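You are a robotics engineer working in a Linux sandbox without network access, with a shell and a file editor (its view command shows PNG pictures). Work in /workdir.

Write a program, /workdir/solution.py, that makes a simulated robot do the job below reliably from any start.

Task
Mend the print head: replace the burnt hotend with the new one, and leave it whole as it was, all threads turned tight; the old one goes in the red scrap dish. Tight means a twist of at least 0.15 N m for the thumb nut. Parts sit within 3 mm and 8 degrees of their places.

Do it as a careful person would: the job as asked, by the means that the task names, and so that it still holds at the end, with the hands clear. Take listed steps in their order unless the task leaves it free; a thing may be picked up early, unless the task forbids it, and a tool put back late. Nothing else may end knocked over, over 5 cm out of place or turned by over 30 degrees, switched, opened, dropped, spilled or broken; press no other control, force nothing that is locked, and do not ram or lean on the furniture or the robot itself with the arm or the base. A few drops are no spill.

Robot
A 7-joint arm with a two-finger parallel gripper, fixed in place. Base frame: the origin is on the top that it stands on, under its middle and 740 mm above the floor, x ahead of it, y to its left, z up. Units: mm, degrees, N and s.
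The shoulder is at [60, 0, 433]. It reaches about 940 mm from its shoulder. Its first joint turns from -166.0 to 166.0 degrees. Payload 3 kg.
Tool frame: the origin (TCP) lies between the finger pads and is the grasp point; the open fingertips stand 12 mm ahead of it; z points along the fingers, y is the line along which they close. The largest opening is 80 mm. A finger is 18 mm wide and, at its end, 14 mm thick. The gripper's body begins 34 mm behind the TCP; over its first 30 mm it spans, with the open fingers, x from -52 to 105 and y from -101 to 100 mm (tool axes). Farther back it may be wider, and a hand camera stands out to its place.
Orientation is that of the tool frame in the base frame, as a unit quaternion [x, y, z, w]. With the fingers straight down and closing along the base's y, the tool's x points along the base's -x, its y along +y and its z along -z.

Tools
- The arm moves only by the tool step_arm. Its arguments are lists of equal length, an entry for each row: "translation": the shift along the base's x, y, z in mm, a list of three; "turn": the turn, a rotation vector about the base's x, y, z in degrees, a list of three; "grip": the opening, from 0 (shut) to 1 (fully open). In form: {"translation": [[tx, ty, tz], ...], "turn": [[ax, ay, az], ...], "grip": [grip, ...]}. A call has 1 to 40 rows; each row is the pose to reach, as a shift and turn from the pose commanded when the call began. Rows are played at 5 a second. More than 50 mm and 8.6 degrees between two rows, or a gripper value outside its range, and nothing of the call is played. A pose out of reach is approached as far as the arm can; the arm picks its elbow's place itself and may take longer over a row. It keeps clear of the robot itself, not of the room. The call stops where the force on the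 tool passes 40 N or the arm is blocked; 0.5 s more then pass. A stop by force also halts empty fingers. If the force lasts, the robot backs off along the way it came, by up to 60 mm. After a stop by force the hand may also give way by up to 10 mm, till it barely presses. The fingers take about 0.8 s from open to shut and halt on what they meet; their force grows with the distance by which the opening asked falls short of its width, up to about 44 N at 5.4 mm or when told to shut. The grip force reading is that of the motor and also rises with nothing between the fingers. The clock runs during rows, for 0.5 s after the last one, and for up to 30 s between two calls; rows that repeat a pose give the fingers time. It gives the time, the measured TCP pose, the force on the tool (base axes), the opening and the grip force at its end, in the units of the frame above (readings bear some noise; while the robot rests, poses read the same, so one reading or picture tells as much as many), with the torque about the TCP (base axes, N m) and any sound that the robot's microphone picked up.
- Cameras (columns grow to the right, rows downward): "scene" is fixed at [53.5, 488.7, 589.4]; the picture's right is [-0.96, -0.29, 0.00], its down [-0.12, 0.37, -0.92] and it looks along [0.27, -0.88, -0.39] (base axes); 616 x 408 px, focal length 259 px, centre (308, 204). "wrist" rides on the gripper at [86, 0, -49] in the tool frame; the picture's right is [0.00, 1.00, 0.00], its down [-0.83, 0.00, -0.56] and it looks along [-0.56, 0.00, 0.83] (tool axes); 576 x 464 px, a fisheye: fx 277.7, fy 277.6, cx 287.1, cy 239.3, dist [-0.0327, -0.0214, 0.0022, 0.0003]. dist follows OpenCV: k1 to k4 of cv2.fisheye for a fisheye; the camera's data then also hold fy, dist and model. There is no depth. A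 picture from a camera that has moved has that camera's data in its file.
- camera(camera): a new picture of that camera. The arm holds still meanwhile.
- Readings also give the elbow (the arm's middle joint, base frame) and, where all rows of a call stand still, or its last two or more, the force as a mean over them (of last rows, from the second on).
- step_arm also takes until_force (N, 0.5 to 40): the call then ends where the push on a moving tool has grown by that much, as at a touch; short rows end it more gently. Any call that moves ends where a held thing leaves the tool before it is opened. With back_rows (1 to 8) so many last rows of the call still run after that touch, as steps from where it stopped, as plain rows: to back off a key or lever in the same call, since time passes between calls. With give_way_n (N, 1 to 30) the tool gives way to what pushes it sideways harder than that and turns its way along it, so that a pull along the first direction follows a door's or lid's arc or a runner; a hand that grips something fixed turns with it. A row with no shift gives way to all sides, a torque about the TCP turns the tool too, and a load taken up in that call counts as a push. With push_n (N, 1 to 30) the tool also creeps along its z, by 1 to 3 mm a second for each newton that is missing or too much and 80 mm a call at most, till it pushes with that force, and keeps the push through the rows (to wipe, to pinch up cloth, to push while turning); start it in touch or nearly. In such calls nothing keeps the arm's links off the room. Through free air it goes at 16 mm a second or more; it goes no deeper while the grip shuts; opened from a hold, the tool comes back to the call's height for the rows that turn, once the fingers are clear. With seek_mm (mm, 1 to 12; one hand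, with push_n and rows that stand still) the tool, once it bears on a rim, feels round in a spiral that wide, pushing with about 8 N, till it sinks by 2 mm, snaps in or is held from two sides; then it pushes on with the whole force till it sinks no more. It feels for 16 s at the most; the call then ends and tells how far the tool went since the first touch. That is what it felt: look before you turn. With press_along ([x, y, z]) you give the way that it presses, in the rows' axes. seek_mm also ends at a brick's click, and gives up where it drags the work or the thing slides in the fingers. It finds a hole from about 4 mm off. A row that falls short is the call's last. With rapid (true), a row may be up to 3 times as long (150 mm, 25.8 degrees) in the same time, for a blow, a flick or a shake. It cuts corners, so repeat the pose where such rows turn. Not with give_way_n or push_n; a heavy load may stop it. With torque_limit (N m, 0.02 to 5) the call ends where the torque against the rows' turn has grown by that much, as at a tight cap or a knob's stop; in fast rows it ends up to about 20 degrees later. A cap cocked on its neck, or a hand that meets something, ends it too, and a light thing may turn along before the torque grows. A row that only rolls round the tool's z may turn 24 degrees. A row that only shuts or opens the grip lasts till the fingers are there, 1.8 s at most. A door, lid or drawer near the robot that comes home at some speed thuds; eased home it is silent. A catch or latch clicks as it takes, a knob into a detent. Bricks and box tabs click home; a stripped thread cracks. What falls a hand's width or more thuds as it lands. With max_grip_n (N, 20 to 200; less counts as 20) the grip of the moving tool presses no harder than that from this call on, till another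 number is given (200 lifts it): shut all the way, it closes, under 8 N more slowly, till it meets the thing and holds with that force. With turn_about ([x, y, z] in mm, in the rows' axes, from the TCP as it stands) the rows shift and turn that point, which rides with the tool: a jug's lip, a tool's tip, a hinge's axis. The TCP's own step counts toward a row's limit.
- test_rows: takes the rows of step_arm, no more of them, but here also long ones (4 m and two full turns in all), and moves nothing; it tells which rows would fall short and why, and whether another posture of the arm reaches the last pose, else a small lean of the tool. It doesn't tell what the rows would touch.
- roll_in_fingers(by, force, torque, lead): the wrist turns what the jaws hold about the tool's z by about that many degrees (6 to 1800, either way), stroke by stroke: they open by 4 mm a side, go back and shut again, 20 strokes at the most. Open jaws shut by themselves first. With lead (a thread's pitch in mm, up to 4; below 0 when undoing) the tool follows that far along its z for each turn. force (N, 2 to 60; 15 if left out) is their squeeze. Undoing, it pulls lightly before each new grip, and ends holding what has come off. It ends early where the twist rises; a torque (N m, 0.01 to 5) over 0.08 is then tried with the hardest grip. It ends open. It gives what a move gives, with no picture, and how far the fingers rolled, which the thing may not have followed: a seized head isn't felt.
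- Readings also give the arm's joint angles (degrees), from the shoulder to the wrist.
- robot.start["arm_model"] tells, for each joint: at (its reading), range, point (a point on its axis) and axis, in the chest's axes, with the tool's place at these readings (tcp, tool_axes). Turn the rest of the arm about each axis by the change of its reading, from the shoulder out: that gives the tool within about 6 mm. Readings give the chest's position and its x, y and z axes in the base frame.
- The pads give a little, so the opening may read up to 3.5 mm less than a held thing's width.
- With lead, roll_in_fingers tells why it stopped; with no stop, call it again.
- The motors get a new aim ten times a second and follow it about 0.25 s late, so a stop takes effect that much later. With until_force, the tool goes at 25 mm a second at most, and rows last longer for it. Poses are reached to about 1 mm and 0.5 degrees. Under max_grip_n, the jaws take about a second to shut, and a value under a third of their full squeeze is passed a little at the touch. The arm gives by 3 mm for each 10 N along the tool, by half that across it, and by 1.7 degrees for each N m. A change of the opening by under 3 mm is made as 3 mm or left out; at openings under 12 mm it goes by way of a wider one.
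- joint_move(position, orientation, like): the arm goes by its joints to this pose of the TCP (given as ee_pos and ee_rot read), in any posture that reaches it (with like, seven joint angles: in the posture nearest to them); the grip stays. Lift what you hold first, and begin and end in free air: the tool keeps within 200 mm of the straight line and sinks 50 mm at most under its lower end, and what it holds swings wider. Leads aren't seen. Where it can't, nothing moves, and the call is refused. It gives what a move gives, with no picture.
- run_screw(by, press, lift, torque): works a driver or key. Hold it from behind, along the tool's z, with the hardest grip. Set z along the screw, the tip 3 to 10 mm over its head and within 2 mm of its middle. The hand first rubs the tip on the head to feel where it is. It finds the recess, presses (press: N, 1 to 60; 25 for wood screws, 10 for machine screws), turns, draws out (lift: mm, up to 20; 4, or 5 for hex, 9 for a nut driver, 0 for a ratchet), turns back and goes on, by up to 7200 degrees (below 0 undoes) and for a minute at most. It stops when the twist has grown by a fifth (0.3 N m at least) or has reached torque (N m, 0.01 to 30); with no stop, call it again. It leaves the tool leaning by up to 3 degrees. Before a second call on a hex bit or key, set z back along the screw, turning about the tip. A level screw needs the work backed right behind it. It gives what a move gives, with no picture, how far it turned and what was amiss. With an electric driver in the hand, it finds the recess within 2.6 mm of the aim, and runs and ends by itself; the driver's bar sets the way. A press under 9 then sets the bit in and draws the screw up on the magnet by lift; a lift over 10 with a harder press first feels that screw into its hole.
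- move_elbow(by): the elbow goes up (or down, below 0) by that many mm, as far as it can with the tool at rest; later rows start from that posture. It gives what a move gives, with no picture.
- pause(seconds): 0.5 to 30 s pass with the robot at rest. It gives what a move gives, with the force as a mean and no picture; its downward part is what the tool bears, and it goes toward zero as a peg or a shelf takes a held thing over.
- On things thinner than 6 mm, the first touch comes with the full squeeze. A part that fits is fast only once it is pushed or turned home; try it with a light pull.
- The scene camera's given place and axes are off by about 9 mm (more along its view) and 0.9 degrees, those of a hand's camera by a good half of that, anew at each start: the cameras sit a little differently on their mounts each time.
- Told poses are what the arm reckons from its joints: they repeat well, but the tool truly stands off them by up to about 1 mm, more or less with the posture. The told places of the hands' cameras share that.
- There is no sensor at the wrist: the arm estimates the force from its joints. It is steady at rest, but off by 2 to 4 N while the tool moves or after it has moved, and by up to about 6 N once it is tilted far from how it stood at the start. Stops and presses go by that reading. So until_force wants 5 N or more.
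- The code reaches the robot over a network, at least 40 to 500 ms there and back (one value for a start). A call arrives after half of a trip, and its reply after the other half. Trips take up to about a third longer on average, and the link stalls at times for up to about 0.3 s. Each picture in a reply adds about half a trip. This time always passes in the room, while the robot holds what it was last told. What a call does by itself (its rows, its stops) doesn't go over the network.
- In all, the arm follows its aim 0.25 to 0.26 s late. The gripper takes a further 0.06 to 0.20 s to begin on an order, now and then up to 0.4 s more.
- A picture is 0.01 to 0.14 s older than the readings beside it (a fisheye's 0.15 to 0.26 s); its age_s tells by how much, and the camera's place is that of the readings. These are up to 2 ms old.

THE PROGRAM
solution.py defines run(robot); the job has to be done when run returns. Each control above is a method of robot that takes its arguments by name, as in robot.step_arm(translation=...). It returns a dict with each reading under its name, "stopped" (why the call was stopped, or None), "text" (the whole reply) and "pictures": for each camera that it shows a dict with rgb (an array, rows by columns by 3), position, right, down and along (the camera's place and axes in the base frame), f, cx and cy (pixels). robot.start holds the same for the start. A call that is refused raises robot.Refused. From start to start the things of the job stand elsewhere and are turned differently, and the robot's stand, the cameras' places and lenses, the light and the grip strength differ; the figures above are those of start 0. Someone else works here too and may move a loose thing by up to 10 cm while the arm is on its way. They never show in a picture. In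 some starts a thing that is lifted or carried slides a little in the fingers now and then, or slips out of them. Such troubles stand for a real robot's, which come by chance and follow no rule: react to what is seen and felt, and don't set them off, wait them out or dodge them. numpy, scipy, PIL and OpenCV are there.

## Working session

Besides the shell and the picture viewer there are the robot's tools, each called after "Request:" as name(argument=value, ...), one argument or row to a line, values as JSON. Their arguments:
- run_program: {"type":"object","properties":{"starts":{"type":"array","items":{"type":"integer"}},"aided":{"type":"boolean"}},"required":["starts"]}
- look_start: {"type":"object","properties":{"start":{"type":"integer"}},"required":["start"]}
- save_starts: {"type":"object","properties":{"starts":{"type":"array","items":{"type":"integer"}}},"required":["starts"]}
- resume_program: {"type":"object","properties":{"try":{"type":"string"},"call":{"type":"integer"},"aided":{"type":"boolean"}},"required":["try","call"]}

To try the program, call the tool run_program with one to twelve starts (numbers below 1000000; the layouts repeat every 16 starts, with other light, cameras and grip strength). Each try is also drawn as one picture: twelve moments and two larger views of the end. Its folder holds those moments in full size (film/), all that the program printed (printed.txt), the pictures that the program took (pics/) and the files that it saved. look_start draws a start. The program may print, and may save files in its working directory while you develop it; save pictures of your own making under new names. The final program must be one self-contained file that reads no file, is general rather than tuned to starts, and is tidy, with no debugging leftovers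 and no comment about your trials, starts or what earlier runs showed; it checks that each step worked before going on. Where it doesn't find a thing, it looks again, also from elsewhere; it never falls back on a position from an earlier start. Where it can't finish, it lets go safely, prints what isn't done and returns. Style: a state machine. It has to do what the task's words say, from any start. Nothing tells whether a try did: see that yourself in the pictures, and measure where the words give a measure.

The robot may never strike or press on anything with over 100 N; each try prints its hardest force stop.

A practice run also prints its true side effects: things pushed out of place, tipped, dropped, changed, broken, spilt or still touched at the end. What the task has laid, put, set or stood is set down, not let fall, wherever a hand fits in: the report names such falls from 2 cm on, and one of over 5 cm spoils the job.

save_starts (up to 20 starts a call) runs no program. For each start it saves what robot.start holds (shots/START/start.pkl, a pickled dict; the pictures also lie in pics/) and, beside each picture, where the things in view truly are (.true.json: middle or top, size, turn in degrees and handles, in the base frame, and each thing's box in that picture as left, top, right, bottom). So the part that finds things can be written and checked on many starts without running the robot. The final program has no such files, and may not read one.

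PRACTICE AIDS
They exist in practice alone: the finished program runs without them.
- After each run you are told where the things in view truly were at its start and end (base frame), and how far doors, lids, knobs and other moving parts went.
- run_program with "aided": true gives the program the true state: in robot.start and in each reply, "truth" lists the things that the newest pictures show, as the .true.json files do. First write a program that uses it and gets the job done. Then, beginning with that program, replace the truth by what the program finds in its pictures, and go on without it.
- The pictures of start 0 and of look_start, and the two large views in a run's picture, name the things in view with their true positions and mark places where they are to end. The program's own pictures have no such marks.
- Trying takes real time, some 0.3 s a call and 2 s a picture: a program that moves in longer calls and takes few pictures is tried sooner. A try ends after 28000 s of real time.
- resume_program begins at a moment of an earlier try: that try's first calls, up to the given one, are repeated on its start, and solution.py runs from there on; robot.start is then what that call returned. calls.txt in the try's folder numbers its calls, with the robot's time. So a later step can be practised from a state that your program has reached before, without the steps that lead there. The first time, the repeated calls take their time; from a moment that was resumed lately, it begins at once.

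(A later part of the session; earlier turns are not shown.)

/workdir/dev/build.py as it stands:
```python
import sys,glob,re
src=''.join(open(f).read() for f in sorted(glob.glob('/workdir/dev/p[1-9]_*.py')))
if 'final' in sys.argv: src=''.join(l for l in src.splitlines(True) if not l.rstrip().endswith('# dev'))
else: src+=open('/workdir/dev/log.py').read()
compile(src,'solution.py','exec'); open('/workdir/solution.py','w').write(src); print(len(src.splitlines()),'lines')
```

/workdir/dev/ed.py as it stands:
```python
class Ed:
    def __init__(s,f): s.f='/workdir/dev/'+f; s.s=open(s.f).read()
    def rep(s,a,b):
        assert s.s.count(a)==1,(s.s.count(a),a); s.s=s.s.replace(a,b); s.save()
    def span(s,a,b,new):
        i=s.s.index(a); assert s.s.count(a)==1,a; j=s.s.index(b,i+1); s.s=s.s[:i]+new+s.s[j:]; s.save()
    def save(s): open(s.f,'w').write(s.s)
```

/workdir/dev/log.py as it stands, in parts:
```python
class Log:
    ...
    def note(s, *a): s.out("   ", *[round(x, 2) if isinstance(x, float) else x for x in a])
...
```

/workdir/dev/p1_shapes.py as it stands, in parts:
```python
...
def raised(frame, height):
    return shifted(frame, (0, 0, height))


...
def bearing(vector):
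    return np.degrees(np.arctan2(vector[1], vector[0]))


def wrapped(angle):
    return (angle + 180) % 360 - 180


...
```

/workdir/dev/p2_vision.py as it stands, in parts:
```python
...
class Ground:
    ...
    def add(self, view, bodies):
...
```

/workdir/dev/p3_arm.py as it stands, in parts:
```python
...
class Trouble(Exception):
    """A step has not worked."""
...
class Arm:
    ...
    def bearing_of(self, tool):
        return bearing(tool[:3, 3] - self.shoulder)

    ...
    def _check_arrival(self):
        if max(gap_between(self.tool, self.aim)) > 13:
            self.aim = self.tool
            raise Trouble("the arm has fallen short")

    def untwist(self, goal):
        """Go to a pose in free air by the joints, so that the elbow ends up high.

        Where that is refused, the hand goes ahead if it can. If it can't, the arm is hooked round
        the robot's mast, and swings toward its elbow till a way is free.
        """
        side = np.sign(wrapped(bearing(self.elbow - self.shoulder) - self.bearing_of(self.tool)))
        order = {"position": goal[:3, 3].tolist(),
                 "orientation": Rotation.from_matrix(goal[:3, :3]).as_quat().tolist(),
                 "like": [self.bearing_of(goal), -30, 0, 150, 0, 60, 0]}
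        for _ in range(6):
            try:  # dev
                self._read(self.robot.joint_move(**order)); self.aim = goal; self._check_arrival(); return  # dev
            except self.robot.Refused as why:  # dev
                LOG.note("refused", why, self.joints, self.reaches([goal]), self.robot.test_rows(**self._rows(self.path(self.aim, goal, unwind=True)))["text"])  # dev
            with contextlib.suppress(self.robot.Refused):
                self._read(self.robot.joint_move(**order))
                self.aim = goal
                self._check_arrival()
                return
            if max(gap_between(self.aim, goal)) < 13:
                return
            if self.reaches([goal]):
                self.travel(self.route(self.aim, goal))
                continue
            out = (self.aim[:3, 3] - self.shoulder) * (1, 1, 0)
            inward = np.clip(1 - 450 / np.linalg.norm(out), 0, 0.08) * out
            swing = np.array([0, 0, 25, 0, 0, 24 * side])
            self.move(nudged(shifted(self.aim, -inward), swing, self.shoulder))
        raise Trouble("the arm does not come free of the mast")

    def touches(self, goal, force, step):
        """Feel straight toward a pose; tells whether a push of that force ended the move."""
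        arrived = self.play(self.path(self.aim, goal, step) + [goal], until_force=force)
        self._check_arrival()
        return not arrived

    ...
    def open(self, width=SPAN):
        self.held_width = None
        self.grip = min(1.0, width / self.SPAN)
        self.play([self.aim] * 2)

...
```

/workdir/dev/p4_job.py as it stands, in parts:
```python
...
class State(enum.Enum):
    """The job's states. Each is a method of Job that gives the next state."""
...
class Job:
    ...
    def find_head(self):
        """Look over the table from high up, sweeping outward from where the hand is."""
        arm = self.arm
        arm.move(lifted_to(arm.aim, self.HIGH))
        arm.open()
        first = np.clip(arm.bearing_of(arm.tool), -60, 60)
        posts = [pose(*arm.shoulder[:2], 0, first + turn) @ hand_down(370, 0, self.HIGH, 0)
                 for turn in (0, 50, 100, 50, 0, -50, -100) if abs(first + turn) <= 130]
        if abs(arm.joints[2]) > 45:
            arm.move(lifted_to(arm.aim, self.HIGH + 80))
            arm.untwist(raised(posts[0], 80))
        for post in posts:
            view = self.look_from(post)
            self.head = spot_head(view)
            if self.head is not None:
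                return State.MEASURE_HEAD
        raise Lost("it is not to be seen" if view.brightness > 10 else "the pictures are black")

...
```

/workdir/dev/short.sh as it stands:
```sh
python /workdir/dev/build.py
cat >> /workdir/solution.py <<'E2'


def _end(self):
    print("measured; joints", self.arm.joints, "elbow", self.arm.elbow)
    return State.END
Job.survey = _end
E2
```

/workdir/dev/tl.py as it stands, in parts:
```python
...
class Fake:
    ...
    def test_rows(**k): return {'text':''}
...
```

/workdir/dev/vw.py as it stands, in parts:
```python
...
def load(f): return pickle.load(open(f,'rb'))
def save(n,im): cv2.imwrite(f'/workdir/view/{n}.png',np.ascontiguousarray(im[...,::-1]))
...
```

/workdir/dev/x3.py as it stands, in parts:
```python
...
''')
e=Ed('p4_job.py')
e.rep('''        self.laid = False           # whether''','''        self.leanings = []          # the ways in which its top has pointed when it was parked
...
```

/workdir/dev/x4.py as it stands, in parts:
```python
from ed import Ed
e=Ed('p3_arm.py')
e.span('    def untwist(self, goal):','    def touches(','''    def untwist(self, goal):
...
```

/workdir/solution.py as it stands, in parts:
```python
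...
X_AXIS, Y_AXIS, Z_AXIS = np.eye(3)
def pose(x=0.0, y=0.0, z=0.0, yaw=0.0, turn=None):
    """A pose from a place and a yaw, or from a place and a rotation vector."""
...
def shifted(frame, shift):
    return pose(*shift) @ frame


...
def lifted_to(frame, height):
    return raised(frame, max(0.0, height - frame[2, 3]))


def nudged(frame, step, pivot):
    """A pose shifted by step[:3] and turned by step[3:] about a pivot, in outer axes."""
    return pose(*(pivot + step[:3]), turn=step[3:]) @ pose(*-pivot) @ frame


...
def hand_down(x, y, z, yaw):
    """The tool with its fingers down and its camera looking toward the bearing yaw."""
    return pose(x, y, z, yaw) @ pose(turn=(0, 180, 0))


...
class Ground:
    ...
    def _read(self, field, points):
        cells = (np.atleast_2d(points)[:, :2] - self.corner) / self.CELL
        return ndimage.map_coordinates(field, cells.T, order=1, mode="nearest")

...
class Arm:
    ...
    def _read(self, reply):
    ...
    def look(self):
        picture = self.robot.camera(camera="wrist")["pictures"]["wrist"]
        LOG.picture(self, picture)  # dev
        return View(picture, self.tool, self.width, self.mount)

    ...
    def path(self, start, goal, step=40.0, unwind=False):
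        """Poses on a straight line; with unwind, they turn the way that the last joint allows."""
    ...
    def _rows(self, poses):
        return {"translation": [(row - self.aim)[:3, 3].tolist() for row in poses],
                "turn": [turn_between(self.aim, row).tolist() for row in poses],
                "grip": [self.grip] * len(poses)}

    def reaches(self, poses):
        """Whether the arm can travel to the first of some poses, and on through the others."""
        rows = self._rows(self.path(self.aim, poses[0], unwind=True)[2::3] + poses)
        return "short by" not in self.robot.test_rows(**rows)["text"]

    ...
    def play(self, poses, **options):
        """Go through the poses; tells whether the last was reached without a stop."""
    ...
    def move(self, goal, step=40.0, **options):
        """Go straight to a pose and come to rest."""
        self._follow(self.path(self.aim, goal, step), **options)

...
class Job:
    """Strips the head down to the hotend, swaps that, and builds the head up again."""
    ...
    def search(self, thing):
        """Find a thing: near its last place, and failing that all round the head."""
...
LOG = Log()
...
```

```bash
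cd /workdir/runs; head -22 059_start191/log.txt | cut -c1-900; echo; head -14 059_start239/log.txt | cut -c1-260; echo; grep -A12 refused 059_start278/log.txt | cut -c1-500 | head -40; for s in 252 257 280 283; do grep -c refused 059_start$s/log.txt; done
```

```text
        . 0 0.0 [-79.2 326.3 318. ] yaw 0 J3 66.4 J7 73.4 F [0. 0. 0.] w 80.0 
find_head  call 0 t 0.0
        . 1 1.0 [-78.8 326.1 340.4] yaw 0 J3 63.4 J7 73.3 F [-0.2 -0.1  1. ] w 80.0 
        . 2 1.9 [-78.9 326.1 340.4] yaw 0 J3 63.4 J7 73.3 F [-0.4 -0.1  0.9] w 80.0 
        . 3 3.4 [-79.4 326.2 420.1] yaw 0 J3 53.4 J7 74.2 F [-0.1 -0.5  0.4] w 80.0 
    refused it found no way there; nothing moved [49.9, -60.2, 53.4, 149.4, 45.0, 80.6, 74.2] False would fall short: row 2, 3, 4, 5, 6, 7, 8, 9 (row 2: the arm would meet the robot's body; short by 12.0 mm and 2.0 degrees; another posture of the arm reaches the last pose)
        . 4 4.5 [-85.8 321.8 421.5] yaw 1 J3 53.3 J7 74.2 F [0.6 0.2 1.3] w 80.0 
TROUBLE <run_path>.Trouble: the arm has fallen short
recover  call 4 t 4.5
find_head  call 4 t 4.5
        . 5 5.5 [-85.7 322.  421.5] yaw 1 J3 53.3 J7 74.2 F [0.6 0.3 1.3] w 80.0 
        . 6 6.5 [-85.7 322.  421.5] yaw 1 J3 53.3 J7 74.2 F [0.6 0.3 1.3] w 80.0 
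        . 7 7.5 [-85.7 322.  421.5] yaw 1 J3 53.3 J7 74.2 F [0.6 0.2 1.3] w 80.0 
    refused it found no way there; nothing moved [51.0, -60.7, 53.3, 149.4, 45.0, 81.1, 74.2] False would fall short: row 2, 3, 4, 5, 6, 7, 8, 9 (row 2: the arm would meet the robot's body; short by 11.0 mm and 2.0 degrees; another posture of the arm reaches the last pose)
        . 8 8.7 [-85.7 322.  421.5] yaw 1 J3 53.3 J7 74.2 F [0.6 0.3 1.3] w 80.0 
TROUBLE <run_path>.Trouble: the arm has fallen short
recover  call 8 t 8.7
find_head  call 8 t 8.7
        . 9 9.7 [-85.7 321.9 421.5] yaw 1 J3 53.3 J7 74.2 F [0.6 0.3 1.3] w 80.0 
        . 10 10.7 [-85.7 322.  421.5] yaw 1 J3 53.3 J7 74.2 F [0.6 0.3 1.4] w 80.0 
        . 11 11.7 [-85.7 322.  421.5] yaw 1 J3 53.3 J7 74.2 F [0.6 0.3 1.3] w 80.0 
    refused it found no way there; nothing moved [51.0, -60.7, 53.3, 149.4, 45.0, 81.1, 74.2] False would fall short: row 2, 3, 4, 5, 6, 7, 8, 9 (row 2: the arm would meet the robot's body; short by 11.0 mm and 2.0 degrees; another posture of the arm reaches the last pose)

        . 0 0.0 [-137.8  400.7  311.4] yaw 0 J3 -2.0 J7 116.6 F [ 0.   0.1 -0.1] w 79.9 
find_head  call 0 t 0.0
        . 1 0.8 [-137.6  401.   311.8] yaw 0 J3 -1.6 J7 116.5 F [-0.5  0.1  1.2] w 79.9 stopped in row 2: the arm was blocked (arm near the robot's body); the commanded pose is n
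TROUBLE <run_path>.Trouble: the arm was held up (stopped in row 2: the arm was blocked (arm near the robot's body); the commanded pose is now the measured one)
recover  call 1 t 0.8
find_head  call 1 t 0.8
        . 2 1.7 [-137.7  400.9  312.7] yaw 0 J3 -1.1 J7 116.4 F [ 0.4 -0.4  0.6] w 79.9 stopped in row 2: the arm was blocked (arm near the robot's body); the commanded pose is n
TROUBLE <run_path>.Trouble: the arm was held up (stopped in row 2: the arm was blocked (arm near the robot's body); the commanded pose is now the measured one)
recover  call 2 t 1.7
find_head  call 2 t 1.7
        . 3 2.5 [-137.6  400.7  312.2] yaw 0 J3 -1.0 J7 116.4 F [0.6 0.  0.8] w 79.9 stopped in row 1: the arm was blocked (arm near the robot's body); the commanded pose is n
TROUBLE <run_path>.Trouble: the arm was held up (stopped in row 1: the arm was blocked (arm near the robot's body); the commanded pose is now the measured one)
recover  call 3 t 2.5
find_head  call 3 t 2.5

    refused it found no way there; nothing moved [13.2, -50.5, 87.7, 107.0, 51.5, 81.0, 88.3] False would fall short: row 6, 7, 8, 9, 10, 11, 12, 13, 14 (row 6: the arm would meet the robot's body; short by 25.0 mm and 3.0 degrees; another posture of the arm reaches the last pose)
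        . 4 8.3 [-385.2  306.7  445. ] yaw 24 J3 78.2 J7 86.3 F [2.2 1.2 0.2] w 80.1 
    refused it found no way there; nothing moved [46.6, -51.3, 78.2, 114.5, 50.3, 83.7, 86.3] False would fall short: row 5, 6, 7, 8, 9, 10, 11, 12, 13, 14, 15, 16 (row 5: the arm would meet the robot's body; short by 20.0 mm and 1.0 degrees; another posture of the arm reaches the last pose)
        . 5 12.3 [-429.5   91.3  470. ] yaw 48 J3 69.0 J7 82.5 F [1.  1.8 0.7] w 80.1 
        . 6 18.3 [244.9 320.1 420.2] yaw 60 J3 -1.3 J7 0.6 F [0.7 1.5 1.6] w 80.1 
        . 7 19.9 [245.1 320.7 339.4] yaw 60 J3 -0.8 J7 0.3 F [1.1 1.5 2.2] w 80.1 
      pic 0 call 8
measure_head  call 8 t 19.9
        . 9 23.7 [ -0.1 -70.  260.1] yaw -270 J3 4.9 J7 -61.7 F [ 0.4 -0.3  0.5] w 80.1 
      pic 1 call 10
        . 11 26.1 [  0.1 -10.  180. ] yaw 90 J3 3.2 J7 -49.1 F [1.  1.2 0.8] w 80.1 
      pic 2 call 12
        . 13 29.4 [ 14.5  -4.8 129.9] yaw 20 J3 -9.4 J7 10.2 F [1.5 3.2 1.7] w 80.1 
        . 14 30.9 [ 15.   -5.7 118.1] yaw 20 J3 -8.9 J7 9.9 F [0.6 1.1 1.4] w 80.1 
      pic 3 call 15
0
0
0
0
```

```bash
cd /workdir/dev; python - <<'EOF'
import pickle,numpy as np,cv2
from vw import save
ims=[]
for n in (191,239,278,252):
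    s=pickle.load(open(f'/workdir/shots/{n}/start.pkl','rb')); p=s['pictures']['scene']
    print(n,p['position'],p['along']); ims.append(p['rgb'])
save('a',np.vstack([np.hstack(ims[:2]),np.hstack(ims[2:])]))
EOF
```

```text
191 [394.6 649.2 742.8] [-0.4209 -0.0609 -0.9051]
239 [396.2 645.4 743.1] [-0.2931 -0.3636 -0.8843]
278 [215.6 502.9 742.7] [-0.3504  0.2216 -0.91  ]
252 [390.9 500.8 585.4] [-0.7109  0.06   -0.7008]
```

View /workdir/view/a.png

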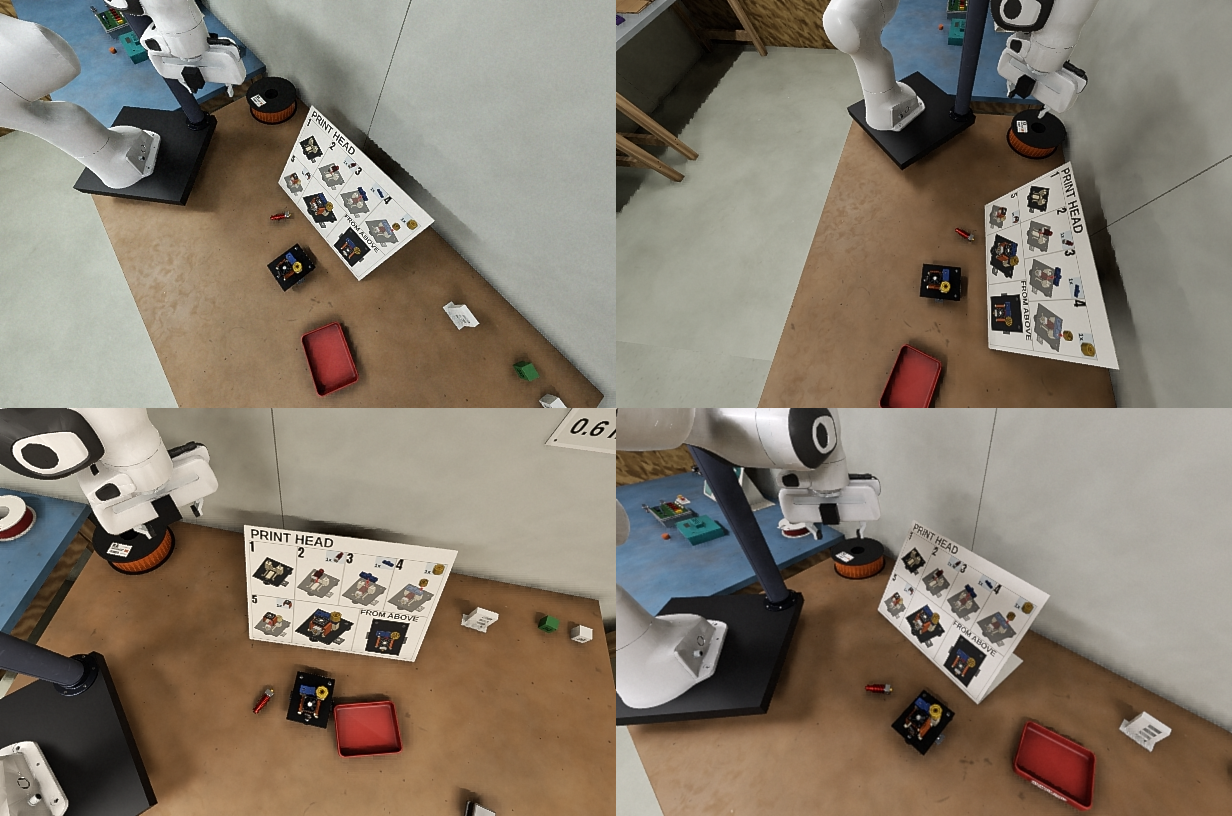

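```bash
cd /workdir/dev; python - <<'EOF'
import pickle,numpy as np
np.set_printoptions(precision=0,suppress=True)
for n,pxs in ((191,[(203,122),(165,70)]),(239,[(348,115),(362,0)]),(278,[(78,265),(0,243)]),(252,[(166,190),(88,45)])):
    s=pickle.load(open(f'/workdir/shots/{n}/start.pkl','rb')); p=s['pictures']['scene']; o=np.array(p['position'])
    rs=[np.array(p['right'])*(u-p['cx'])/p['f']+np.array(p['down'])*(v-p['cy'])/p['f']+np.array(p['along']) for u,v in pxs]
    b=o+rs[0]*(35-o[2])/rs[0][2]; t=np.dot((b-o)[:2],rs[1][:2])/np.dot(rs[1][:2],rs[1][:2]); print(n,b,o+t*rs[1])
EOF
cat > probe.txt <<'EOF'


def run(robot):
    import re
    j = Job(robot); arm = j.arm; LOG.job = j; LOG.st = ''
    goal = pose(*arm.shoulder[:2], 0, 60) @ hand_down(370, 0, 420, 0)
    def short(rows):
        t = robot.test_rows(**arm._rows(rows))["text"]
        m = re.search(r"row (\d+): ([^;]*);", t)
        return f"{m.group(1)}/{len(rows)} {m.group(2)[-14:]}" if m else "ok"
    print("direct", short(arm.path(arm.aim, goal, unwind=True)))
    for z in (-60, 0, 60):
        for b in range(0, 360, 45):
            via = shifted(arm.aim, (100 * np.cos(np.radians(b)), 100 * np.sin(np.radians(b)), z))
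            first = arm.path(arm.aim, via, 25)
            print(z, b, short(first), "|", short(first + arm.path(via, goal)), end=";  ")
        print()
    for like in ([60, -30, 0, 150, 0, 60, 0], None):
        try:
            o = dict(position=goal[:3, 3].tolist(), orientation=Rotation.from_matrix(goal[:3, :3]).as_quat().tolist())
            if like: o["like"] = like
            r = robot.joint_move(**o); print("joint_move", like, r["joint angles"], r["ee_pos"], r["stopped"]); break
        except robot.Refused as e:
            print("refused", e)
EOF
python build.py; cat probe.txt >> ../solution.py
```

```text
191 [-229.  140.   35.] [-212.  121.  264.]
239 [-230.  133.   35.] [-217.  118.  425.]
278 [-213.  134.   35.] [-209.  129.  229.]
252 [-269.  100.   35.] [-266.   94.  442.]
2240 lines
```

Request:
run_program(
  starts=[191,239,278],
  aided=true,
)

```text
start 191: the program ran to its end; ended at 4 s after 51 calls; force stops 0; side effects: none; picture: runs/060_start191/film.png
truly, at the start (base frame, mm): new hotend middle [120.0, 507.0, 11.0], turned -162.0 degrees; hotend clamp middle [270.0, 579.0, 67.0], turned 45.0 degrees; thumb nut middle [284.0, 593.0, 78.0], turned 45.0 degrees; fan duct middle [290.0, 558.0, 55.0], turned 45.0 degrees; burnt hotend middle [287.0, 562.0, 50.0], turned 45.0 degrees; red scrap dish inside top [487.0, 704.0, 4.0], turned 27.0 degrees; filament spool middle [-369.0, 383.0, 32.0], turned 45.0 degrees
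truly, at the end (base frame, mm): new hotend middle [120.0, 507.0, 11.0], turned -162.0 degrees; hotend clamp middle [270.0, 579.0, 67.0], turned 45.0 degrees; thumb nut middle [284.0, 593.0, 78.0], turned 45.0 degrees; fan duct middle [290.0, 558.0, 55.0], turned 45.0 degrees; burnt hotend middle [287.0, 562.0, 50.0], turned 45.0 degrees; red scrap dish inside top [487.0, 704.0, 4.0], turned 27.0 degrees; filament spool middle [-369.0, 383.0, 32.0], turned 45.0 degrees
direct 2/9 e robot's body
-60 0 4/5 e robot's body | 4/13 e robot's body;  -60 45 4/5 e robot's body | 4/13 e robot's body;  -60 90 ok | 6/15 e robot's body;  -60 135 ok | 9/16 e robot's body;  -60 180 2/5 e robot's body | 2/17 e robot's body;  -60 225 1/5 e robot's body | 1/16 e robot's body;  -60 270 1/5 e robot's body | 1/15 e robot's body;  -60 315 3/5 e robot's body | 3/13 e robot's body;  
0 0 4/5 e robot's body | 4/13 e robot's body;  0 45 3/5 e robot's body | 3/13 e robot's body;  0 90 ok | 6/14 e robot's body;  0 135 ok | 7/15 e robot's body;  0 180 2/4 e robot's body | 2/15 e robot's body;  0 225 1/5 e robot's body | 1/16 e robot's body;  0 270 1/5 e robot's body | 1/14 e robot's body;  0 315 3/4 e robot's body | 3/12 e robot's body;  
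60 0 4/5 e robot's body | 4/13 e robot's body;  60 45 3/5 e robot's body | 3/13 e robot's body;  60 90 ok | 6/14 e robot's body;  60 135 ok | 8/16 e robot's body;  60 180 2/5 e robot's body | 2/16 e robot's body;  60 225 1/5 e robot's body | 1/16 e robot's body;  60 270 1/5 e robot's body | 1/14 e robot's body;  60 315 4/5 e robot's body | 4/13 e robot's body;  
refused it found no way there; nothing moved
refused it found no way there; nothing moved

start 239: the program ran to its end; ended at 11 s after 50 calls; force stops 0; side effects: none; picture: runs/060_start239/film.png
truly, at the start (base frame, mm): new hotend middle [120.0, 507.0, 11.0], turned -162.0 degrees; hotend clamp middle [270.0, 579.0, 67.0], turned 45.0 degrees; thumb nut middle [284.0, 593.0, 78.0], turned 45.0 degrees; fan duct middle [290.0, 558.0, 55.0], turned 45.0 degrees; burnt hotend middle [287.0, 562.0, 50.0], turned 45.0 degrees; red scrap dish inside top [487.0, 704.0, 4.0], turned 27.0 degrees; filament spool middle [-369.0, 383.0, 32.0], turned 45.0 degrees; leaflet middle [71.0, 691.0, 133.0], turned 46.0 degrees
truly, at the end (base frame, mm): new hotend middle [120.0, 507.0, 11.0], turned -162.0 degrees; hotend clamp middle [270.0, 579.0, 67.0], turned 45.0 degrees; thumb nut middle [284.0, 593.0, 78.0], turned 45.0 degrees; fan duct middle [290.0, 558.0, 55.0], turned 45.0 degrees; burnt hotend middle [287.0, 562.0, 50.0], turned 45.0 degrees; red scrap dish inside top [487.0, 704.0, 4.0], turned 27.0 degrees
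direct ok
-60 0 ok | ok;  -60 45 ok | ok;  -60 90 ok | ok;  -60 135 ok | ok;  -60 180 1/5 e robot's body | 1/18 e robot's body;  -60 225 1/5 e robot's body | 1/18 e robot's body;  -60 270 1/5 e robot's body | 1/16 e robot's body;  -60 315 ok | ok;  
0 0 ok | ok;  0 45 ok | ok;  0 90 ok | ok;  0 135 ok | ok;  0 180 1/5 e robot's body | 1/18 e robot's body;  0 225 1/5 e robot's body | 1/17 e robot's body;  0 270 1/5 e robot's body | 1/15 e robot's body;  0 315 ok | ok;  
60 0 ok | ok;  60 45 ok | ok;  60 90 ok | ok;  60 135 ok | ok;  60 180 1/5 e robot's body | 1/18 e robot's body;  60 225 1/5 e robot's body | 1/17 e robot's body;  60 270 1/5 e robot's body | 1/15 e robot's body;  60 315 ok | ok;  
joint_move [60, -30, 0, 150, 0, 60, 0] [61.1, -31.1, -1.2, 150.9, -0.5, 60.3, 0.6] [245.0, 319.9, 419.8] None

start 278: the program ran to its end; ended at 17 s after 51 calls; force stops 0; side effects: none; picture: runs/060_start278/film.png
truly, at the start (base frame, mm): new hotend middle [78.0, 475.0, 11.0], turned -159.0 degrees; hotend clamp middle [128.0, 578.0, 67.0], turned 45.0 degrees; thumb nut middle [143.0, 593.0, 78.0], turned 45.0 degrees; fan duct middle [149.0, 558.0, 55.0], turned 45.0 degrees; burnt hotend middle [145.0, 562.0, 50.0], turned 45.0 degrees; red scrap dish inside top [256.0, 643.0, 4.0], turned 62.0 degrees; filament spool middle [-510.0, 382.0, 32.0], turned 45.0 degrees; leaflet middle [-15.0, 742.0, 133.0], turned 50.0 degrees
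truly, at the end (base frame, mm): new hotend middle [78.0, 475.0, 11.0], turned -159.0 degrees; hotend clamp middle [128.0, 578.0, 67.0], turned 45.0 degrees; thumb nut middle [143.0, 593.0, 78.0], turned 45.0 degrees; fan duct middle [149.0, 558.0, 55.0], turned 45.0 degrees; burnt hotend middle [145.0, 562.0, 50.0], turned 45.0 degrees; red scrap dish inside top [256.0, 643.0, 4.0], turned 62.0 degrees; filament spool middle [-510.0, 382.0, 32.0], turned 45.0 degrees; leaflet middle [-15.0, 742.0, 133.0], turned 50.0 degrees
direct 6/14 e robot's body
-60 0 ok | 8/17 e robot's body;  -60 45 ok | 11/19 e robot's body;  -60 90 5/5 e robot's body | 5/20 e robot's body;  -60 135 ok | 13/22 e robot's body;  -60 180 ok | 14/22 e robot's body;  -60 225 ok | 13/21 e robot's body;  -60 270 ok | 11/19 e robot's body;  -60 315 ok | 9/17 e robot's body;  
0 0 ok | 8/17 e robot's body;  0 45 ok | 10/18 e robot's body;  0 90 5/5 e robot's body | 5/20 e robot's body;  0 135 ok | 13/21 e robot's body;  0 180 ok | 13/21 e robot's body;  0 225 ok | 13/20 e robot's body;  0 270 ok | 11/18 e robot's body;  0 315 ok | 9/17 e robot's body;  
60 0 ok | 8/16 e robot's body;  60 45 ok | 10/18 e robot's body;  60 90 5/5 e robot's body | 5/20 e robot's body;  60 135 ok | 13/21 e robot's body;  60 180 ok | 13/21 e robot's body;  60 225 ok | 13/20 e robot's body;  60 270 ok | 11/18 e robot's body;  60 315 ok | 8/16 e robot's body;  
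refused it found no way there; nothing moved
refused it found no way there; nothing moved
```

```bash
cd /workdir/dev; cat > probe.txt <<'EOF'


def run(robot):
    j = Job(robot); arm = j.arm; LOG.job = j; LOG.st = ''
    goal = pose(*arm.shoulder[:2], 0, 60) @ hand_down(370, 0, 420, 0)
    def jm(goal, like=None):
        o = dict(position=goal[:3, 3].tolist(), orientation=Rotation.from_matrix(goal[:3, :3]).as_quat().tolist())
        if like: o["like"] = like
        try:
            arm._read(robot.joint_move(**o)); arm.aim = goal; print("joint_move", arm.joints); return True
        except robot.Refused as e:
            print("refused", e)
    if abs(arm.joints[2]) > 45:
        arm.move(shifted(arm.aim, (-30, 120, 0))); print(arm.joints, arm.elbow)
        for tilt in (-50, -90):
            try:
                arm.play([nudged(arm.aim, np.array([0, 0, 0, 0, -a, 0]), arm.aim[:3, 3]) for a in range(8, 41, 8)])
            except Exception as e: print(e)
            print(arm.stopped, arm.joints); arm.look()
        return
    jm(goal, [60, -30, 0, 150, 0, 60, 0])
    for p in ((500, 0, 500),):
        z = np.array([-0.3, 0.95, 0.1]); z /= np.linalg.norm(z); x = np.cross(Z_AXIS, z); x /= np.linalg.norm(x)
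        g = pose(*p); g[:3, :3] = np.column_stack([-x, np.cross(z, -x), z])
        if jm(g): arm.look()
EOF
python build.py; cat probe.txt >> ../solution.py
```

```text
2240 lines
```

Request:
run_program(
  starts=[191,239],
  aided=true,
)

```text
start 191: the program ran to its end; ended at 6 s after 5 calls; force stops 0; side effects: none; picture: runs/061_start191/film.png
truly, at the start (base frame, mm): new hotend middle [120.0, 507.0, 11.0], turned -162.0 degrees; hotend clamp middle [270.0, 579.0, 67.0], turned 45.0 degrees; thumb nut middle [284.0, 593.0, 78.0], turned 45.0 degrees; fan duct middle [290.0, 558.0, 55.0], turned 45.0 degrees; burnt hotend middle [287.0, 562.0, 50.0], turned 45.0 degrees; red scrap dish inside top [487.0, 704.0, 4.0], turned 27.0 degrees; filament spool middle [-369.0, 383.0, 32.0], turned 45.0 degrees
truly, at the end (base frame, mm): new hotend middle [120.0, 507.0, 11.0], turned -162.0 degrees; hotend clamp middle [270.0, 579.0, 67.0], turned 45.0 degrees; thumb nut middle [284.0, 593.0, 78.0], turned 45.0 degrees; fan duct middle [290.0, 558.0, 55.0], turned 45.0 degrees; burnt hotend middle [287.0, 562.0, 50.0], turned 45.0 degrees; red scrap dish inside top [487.0, 704.0, 4.0], turned 27.0 degrees; leaflet middle [71.0, 691.0, 133.0], turned 46.0 degrees; filament spool middle [-369.0, 383.0, 32.0], turned 45.0 degrees
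[17.8, -70.4, 82.0, 133.6, 70.3, 82.2, 64.1] [-244.9, -12.1, 549.9]
 [20.7, -83.8, 87.8, 124.2, 44.5, 79.9, 80.8]
 [18.6, -86.8, 99.7, 114.4, 10.0, 82.9, 99.1]

start 239: the program ran to its end; ended at 9 s after 3 calls; force stops 0; side effects: none; picture: runs/061_start239/film.png
truly, at the start (base frame, mm): new hotend middle [120.0, 507.0, 11.0], turned -162.0 degrees; hotend clamp middle [270.0, 579.0, 67.0], turned 45.0 degrees; thumb nut middle [284.0, 593.0, 78.0], turned 45.0 degrees; fan duct middle [290.0, 558.0, 55.0], turned 45.0 degrees; burnt hotend middle [287.0, 562.0, 50.0], turned 45.0 degrees; red scrap dish inside top [487.0, 704.0, 4.0], turned 27.0 degrees; filament spool middle [-369.0, 383.0, 32.0], turned 45.0 degrees; leaflet middle [71.0, 691.0, 133.0], turned 46.0 degrees
truly, at the end (base frame, mm): new hotend middle [120.0, 507.0, 11.0], turned -162.0 degrees; hotend clamp middle [270.0, 579.0, 67.0], turned 45.0 degrees; thumb nut middle [284.0, 593.0, 78.0], turned 45.0 degrees; fan duct middle [290.0, 558.0, 55.0], turned 45.0 degrees; burnt hotend middle [287.0, 562.0, 50.0], turned 45.0 degrees; red scrap dish inside top [487.0, 704.0, 4.0], turned 27.0 degrees
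joint_move [61.0, -31.0, -1.1, 150.8, -0.4, 60.4, 0.3]
joint_move [81.8, -76.7, -87.9, 123.9, 18.9, 82.9, -186.3]
```

```bash
cd /workdir/dev; python - <<'EOF'
import glob,cv2,numpy as np,json
from vw import save
fs=sorted(glob.glob('/workdir/runs/061_start191/pics/*wrist.png'))[1:]+sorted(glob.glob('/workdir/runs/061_start239/pics/*wrist.png'))[1:]
for f in fs:
    j=json.load(open(f[:-3]+'json')); print(f,j['position'],j['along'],j['down'])
save('a',np.hstack([cv2.imread(f)[...,::-1] for f in fs]))
EOF
```

```text
/workdir/runs/061_start191/pics/003_wrist.png [-206.7, 446.5, 300.8] [0.9617, 0.0016, -0.274] [0.274, -0.0039, 0.9617]
/workdir/runs/061_start191/pics/006_wrist.png [-172.3, 446.5, 241.6] [0.9108, -0.0005, 0.4128] [-0.4128, 0.0007, 0.9108]
/workdir/runs/061_start239/pics/004_wrist.png [596.5, -20.0, 494.5] [-0.7837, 0.6154, 0.0851] [-0.6204, -0.7823, -0.0557]
```

View /workdir/view/a.png

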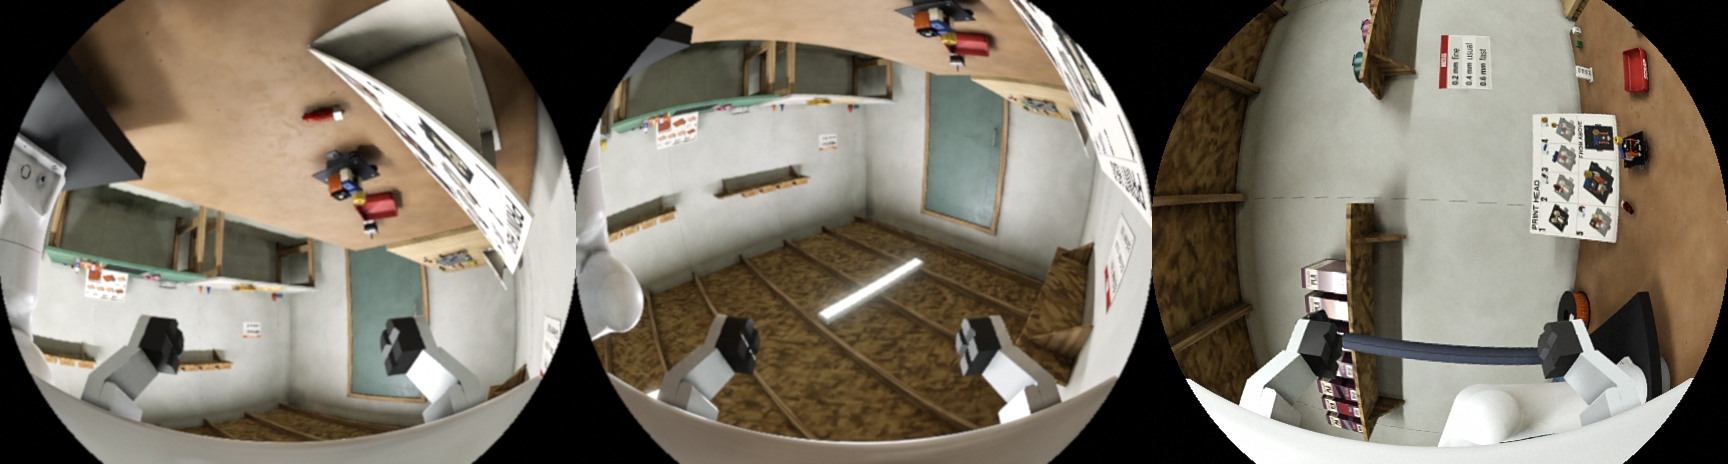

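```bash
cd /workdir/dev; python - <<'EOF'
import pickle,numpy as np,cv2
from vw import save
np.set_printoptions(precision=0,suppress=True)
ims=[]
for n,px in ((191,(203,122)),(239,(348,115)),(278,(78,265)),(252,(166,190))):
    s=pickle.load(open(f'/workdir/shots/{n}/start.pkl','rb')); p=s['pictures']['scene']; o=np.array(p['position']); R=np.array([p['right'],p['down'],p['along']])
    im=p['rgb'].copy()
    def pr(P):
        q=R@(np.array(P,float)-o); return (int(p['cx']+p['f']*q[0]/q[2]),int(p['cy']+p['f']*q[1]/q[2]))
    pts=[(60,0,100)]+[np.add(q,s['chest position']) for q in s['arm_model']['point']]+[s['ee_pos']]
    print(n,p['f'],{k:v for k,v in p.items() if k in('dist','model')},np.array(pts).tolist())
    for a,b in zip(pts,pts[1:]):
        L=[a+(np.array(b)-np.array(a))*t for t in np.linspace(0,1,30)]
        for q in L:
            if (R@(q-o))[2]>50: cv2.circle(im,pr(q),2,(0,255,0),-1)
    r=R.T@np.array([(px[0]-p['cx'])/p['f'],(px[1]-p['cy'])/p['f'],1]); b=o+r*(100-o[2])/r[2]; print('mast',b)
    for z in range(100,600,20): cv2.circle(im,pr((b[0],b[1],z)),2,(255,0,255),-1)
    ims.append(im)
save('a',np.vstack([np.hstack(ims[:2]),np.hstack(ims[2:])]))
EOF
```

```text
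191 236.7 {} [[60.0, 0.0, 100.0], [59.9, -0.1, 433.0], [59.9, -0.1, 433.0], [-99.0, -190.9, 628.5], [-144.1, -126.8, 654.4], [-104.1, 242.0, 525.2], [-104.1, 242.0, 525.2], [-79.19999999999999, 326.29999999999995, 418.2], [-79.2, 326.3, 318.0]]
mast [-172.  187.  100.]
239 239.9 {} [[60.0, 0.0, 100.0], [59.9, 0.0, 433.0], [59.9, 0.0, 433.0], [76.7, -31.3, 747.0], [40.5, 42.3, 756.3], [-98.5, 322.0, 518.2], [-98.5, 322.0, 518.2], [-137.79999999999998, 400.7, 411.2], [-137.8, 400.7, 311.4]]
mast [-173.  180.  100.]
278 303.0 {} [[60.0, 0.0, 100.0], [60.0, 0.1, 432.9], [60.0, 0.1, 432.9], [-177.7, -33.6, 638.4], [-201.3, 44.1, 623.9], [-250.6, 414.70000000000005, 503.59999999999997], [-250.6, 414.70000000000005, 503.59999999999997], [-246.4, 502.6, 396.59999999999997], [-246.7, 502.4, 296.7]]
mast [-173.  168.  100.]
252 259.3 {} [[60.0, 0.0, 100.0], [60.1, 0.1, 432.8], [60.1, 0.1, 432.8], [305.70000000000005, 113.19999999999999, 596.4], [266.20000000000005, 185.0, 606.0], [-77.5, 345.6, 504.4], [-77.5, 345.6, 504.4], [-163.1, 366.40000000000003, 397.5], [-163.7, 366.2, 297.7]]
mast [-191.  147.  100.]
```

View /workdir/view/a.png

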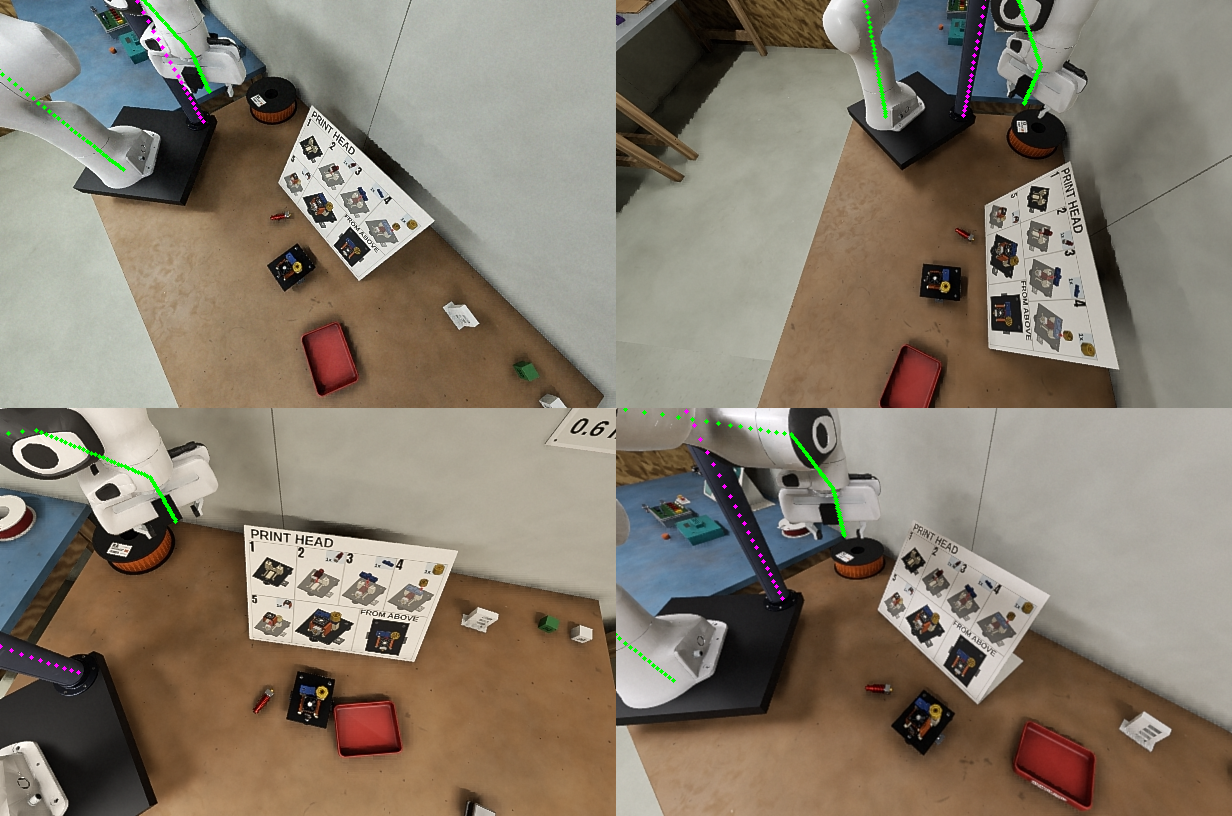

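```bash
cd /workdir/dev; cat > probe.txt <<'EOF'


def run(robot):
    j = Job(robot); arm = j.arm; LOG.job = j; LOG.st = ''
    goal = pose(*arm.shoulder[:2], 0, 60) @ hand_down(370, 0, 420, 0)
    def jm(goal, like=None):
        o = dict(position=goal[:3, 3].tolist(), orientation=Rotation.from_matrix(goal[:3, :3]).as_quat().tolist())
        if like: o["like"] = like
        try:
            arm._read(robot.joint_move(**o)); arm.aim = goal; print("joint_move", arm.joints, arm.force); return True
        except robot.Refused as e:
            print("refused", e)
    arm.move(lifted_to(arm.aim, 420)); print(arm.joints, arm.elbow)
    for k in range(2):
        try:
            r = robot.move_elbow(by=150); arm._read(r); print(r["text"][:200].replace("\n", " "), arm.joints, arm.elbow, arm.force, arm.reaches([goal]))
        except robot.Refused as e:
            print("refused", e)
        if jm(goal, [60, -30, 0, 150, 0, 60, 0]): return
EOF
python build.py; cat probe.txt >> ../solution.py
```

```text
2240 lines
```

Request:
run_program(
  starts=[191,278],
  aided=true,
)

```text
start 191: the program ran to its end; ended at 4 s after 7 calls; force stops 0; side effects: none; picture: runs/062_start191/film.png
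truly, at the start (base frame, mm): new hotend middle [120.0, 507.0, 11.0], turned -162.0 degrees; hotend clamp middle [270.0, 579.0, 67.0], turned 45.0 degrees; thumb nut middle [284.0, 593.0, 78.0], turned 45.0 degrees; fan duct middle [290.0, 558.0, 55.0], turned 45.0 degrees; burnt hotend middle [287.0, 562.0, 50.0], turned 45.0 degrees; red scrap dish inside top [487.0, 704.0, 4.0], turned 27.0 degrees; filament spool middle [-369.0, 383.0, 32.0], turned 45.0 degrees
truly, at the end (base frame, mm): new hotend middle [120.0, 507.0, 11.0], turned -162.0 degrees; hotend clamp middle [270.0, 579.0, 67.0], turned 45.0 degrees; thumb nut middle [284.0, 593.0, 78.0], turned 45.0 degrees; fan duct middle [290.0, 558.0, 55.0], turned 45.0 degrees; burnt hotend middle [287.0, 562.0, 50.0], turned 45.0 degrees; red scrap dish inside top [487.0, 704.0, 4.0], turned 27.0 degrees
[50.0, -60.1, 53.3, 149.5, 44.9, 80.5, 74.3] [-150.9, -149.1, 632.9]
clock: 2.3 ee_pos: [-78.8, 325.7, 420.0] ee_rot: [-0.001, 1.0, 0.0, 0.0] ft_force: [0.2, 1.0, 1.6] moment: [-0.24, -0.03, -0.13] width: 80.0 grip_force: 0.0 joint angles: [50.0, -60.1, 53.3, 149.5, 44 [50.0, -60.1, 53.3, 149.5, 44.9, 80.5, 74.3] [-151.0, -148.0, 633.0] [0.2 1.  1.6] False
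refused it found no way there; nothing moved
clock: 3.3 ee_pos: [-78.8, 325.7, 420.0] ee_rot: [-0.001, 1.0, 0.0, 0.0] ft_force: [0.3, 1.0, 1.6] moment: [-0.25, -0.03, -0.13] width: 80.0 grip_force: 0.0 joint angles: [50.0, -60.1, 53.3, 149.5, 44 [50.0, -60.1, 53.3, 149.5, 44.9, 80.5, 74.3] [-151.0, -148.0, 633.0] [0.3 1.  1.6] False
refused it found no way there; nothing moved

start 278: the program ran to its end; ended at 5 s after 7 calls; force stops 0; side effects: none; picture: runs/062_start278/film.png
truly, at the start (base frame, mm): new hotend middle [78.0, 475.0, 11.0], turned -159.0 degrees; hotend clamp middle [128.0, 578.0, 67.0], turned 45.0 degrees; thumb nut middle [143.0, 593.0, 78.0], turned 45.0 degrees; fan duct middle [149.0, 558.0, 55.0], turned 45.0 degrees; burnt hotend middle [145.0, 562.0, 50.0], turned 45.0 degrees; red scrap dish inside top [256.0, 643.0, 4.0], turned 62.0 degrees; filament spool middle [-510.0, 382.0, 32.0], turned 45.0 degrees; leaflet middle [-15.0, 742.0, 133.0], turned 50.0 degrees
truly, at the end (base frame, mm): new hotend middle [78.0, 475.0, 11.0], turned -159.0 degrees; hotend clamp middle [128.0, 578.0, 67.0], turned 45.0 degrees; thumb nut middle [143.0, 593.0, 78.0], turned 45.0 degrees; fan duct middle [149.0, 558.0, 55.0], turned 45.0 degrees; burnt hotend middle [145.0, 562.0, 50.0], turned 45.0 degrees; red scrap dish inside top [256.0, 643.0, 4.0], turned 62.0 degrees
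[13.2, -50.5, 87.7, 107.1, 51.4, 81.0, 88.3] [-194.0, 25.0, 637.0]
clock: 2.8 ee_pos: [-246.1, 502.0, 419.7] ee_rot: [-0.001, 1.0, 0.0, -0.001] ft_force: [1.3, -0.3, 0.2] moment: [-0.15, 0.18, -0.16] width: 80.1 grip_force: 0.0 joint angles: [13.2, -50.5, 87.7, 107.1 [13.2, -50.5, 87.7, 107.1, 51.4, 81.0, 88.3] [-194.0, 25.0, 637.0] [ 1.3 -0.3  0.2] False
refused it found no way there; nothing moved
clock: 4.6 ee_pos: [-246.1, 502.0, 419.7] ee_rot: [-0.001, 1.0, 0.0, -0.001] ft_force: [1.3, -0.3, 0.3] moment: [-0.13, 0.19, -0.19] width: 80.1 grip_force: 0.1 joint angles: [13.2, -50.5, 87.7, 107.1 [13.2, -50.5, 87.7, 107.1, 51.4, 81.0, 88.3] [-194.0, 25.0, 637.0] [ 1.3 -0.3  0.3] False
refused it found no way there; nothing moved
```

```bash
cd /workdir/dev; cat > x5.py <<'EOF'
from ed import Ed
e=Ed('p3_arm.py')
e.span('    def untwist(self, goal):','    def touches(','''    def untwist(self, goal):
        """Rise if there is room, and go to a pose by the joints, so that the elbow ends up high.

        If no way is free, the arm is hooked round the robot's mast. It then swings toward its
        elbow, and stretches out first where the mast is in the hand's way as well.
        """
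        with contextlib.suppress(Trouble):
            self.move(lifted_to(self.aim, goal[2, 3]))
        side = np.sign(wrapped(bearing(self.elbow - self.shoulder) - self.bearing_of(self.tool)))
        order = {"position": goal[:3, 3].tolist(),
                 "orientation": Rotation.from_matrix(goal[:3, :3]).as_quat().tolist(),
                 "like": [self.bearing_of(goal), -30, 0, 150, 0, 60, 0]}
        for _ in range(8):
            with contextlib.suppress(self.robot.Refused):
                self._read(self.robot.joint_move(**order))
                self.aim = goal
                self._check_arrival()
                return
            out = (self.aim[:3, 3] - self.shoulder) * (1, 1, 0)
            inward = np.clip(1 - 450 / np.linalg.norm(out), 0, 0.08) * out
            swing = np.array([0, 0, 25, 0, 0, 24 * side])
            steps = [goal, nudged(shifted(self.aim, -inward), swing, self.shoulder)]
            if np.linalg.norm(out) < 520:
                steps.append(shifted(self.aim, 60 * out / np.linalg.norm(out)))
            step = next((step for step in steps if self.reaches([step])), None)
            LOG.note("step", [s is step for s in steps], self.joints)  # dev
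            if step is None:
                break
            self.move(step)
            if step is goal:
                return
        raise Trouble("the arm does not come free of the mast")

''')
e=Ed('p4_job.py')
e.rep('''        arm.move(lifted_to(arm.aim, self.HIGH))
        arm.open()
        first =''','''        first =''')
e.rep('''        if abs(arm.joints[2]) > 45:
            arm.move(lifted_to(arm.aim, self.HIGH + 80))
            arm.untwist(raised(posts[0], 80))
''','''        if abs(arm.joints[2]) > 45 or self.failed is State.FIND_HEAD:
            arm.untwist(raised(posts[0], 80))
        else:
            arm.move(lifted_to(arm.aim, self.HIGH))
        arm.open()
''')
EOF
python x5.py; sh short.sh
```

```text
2242 lines
```

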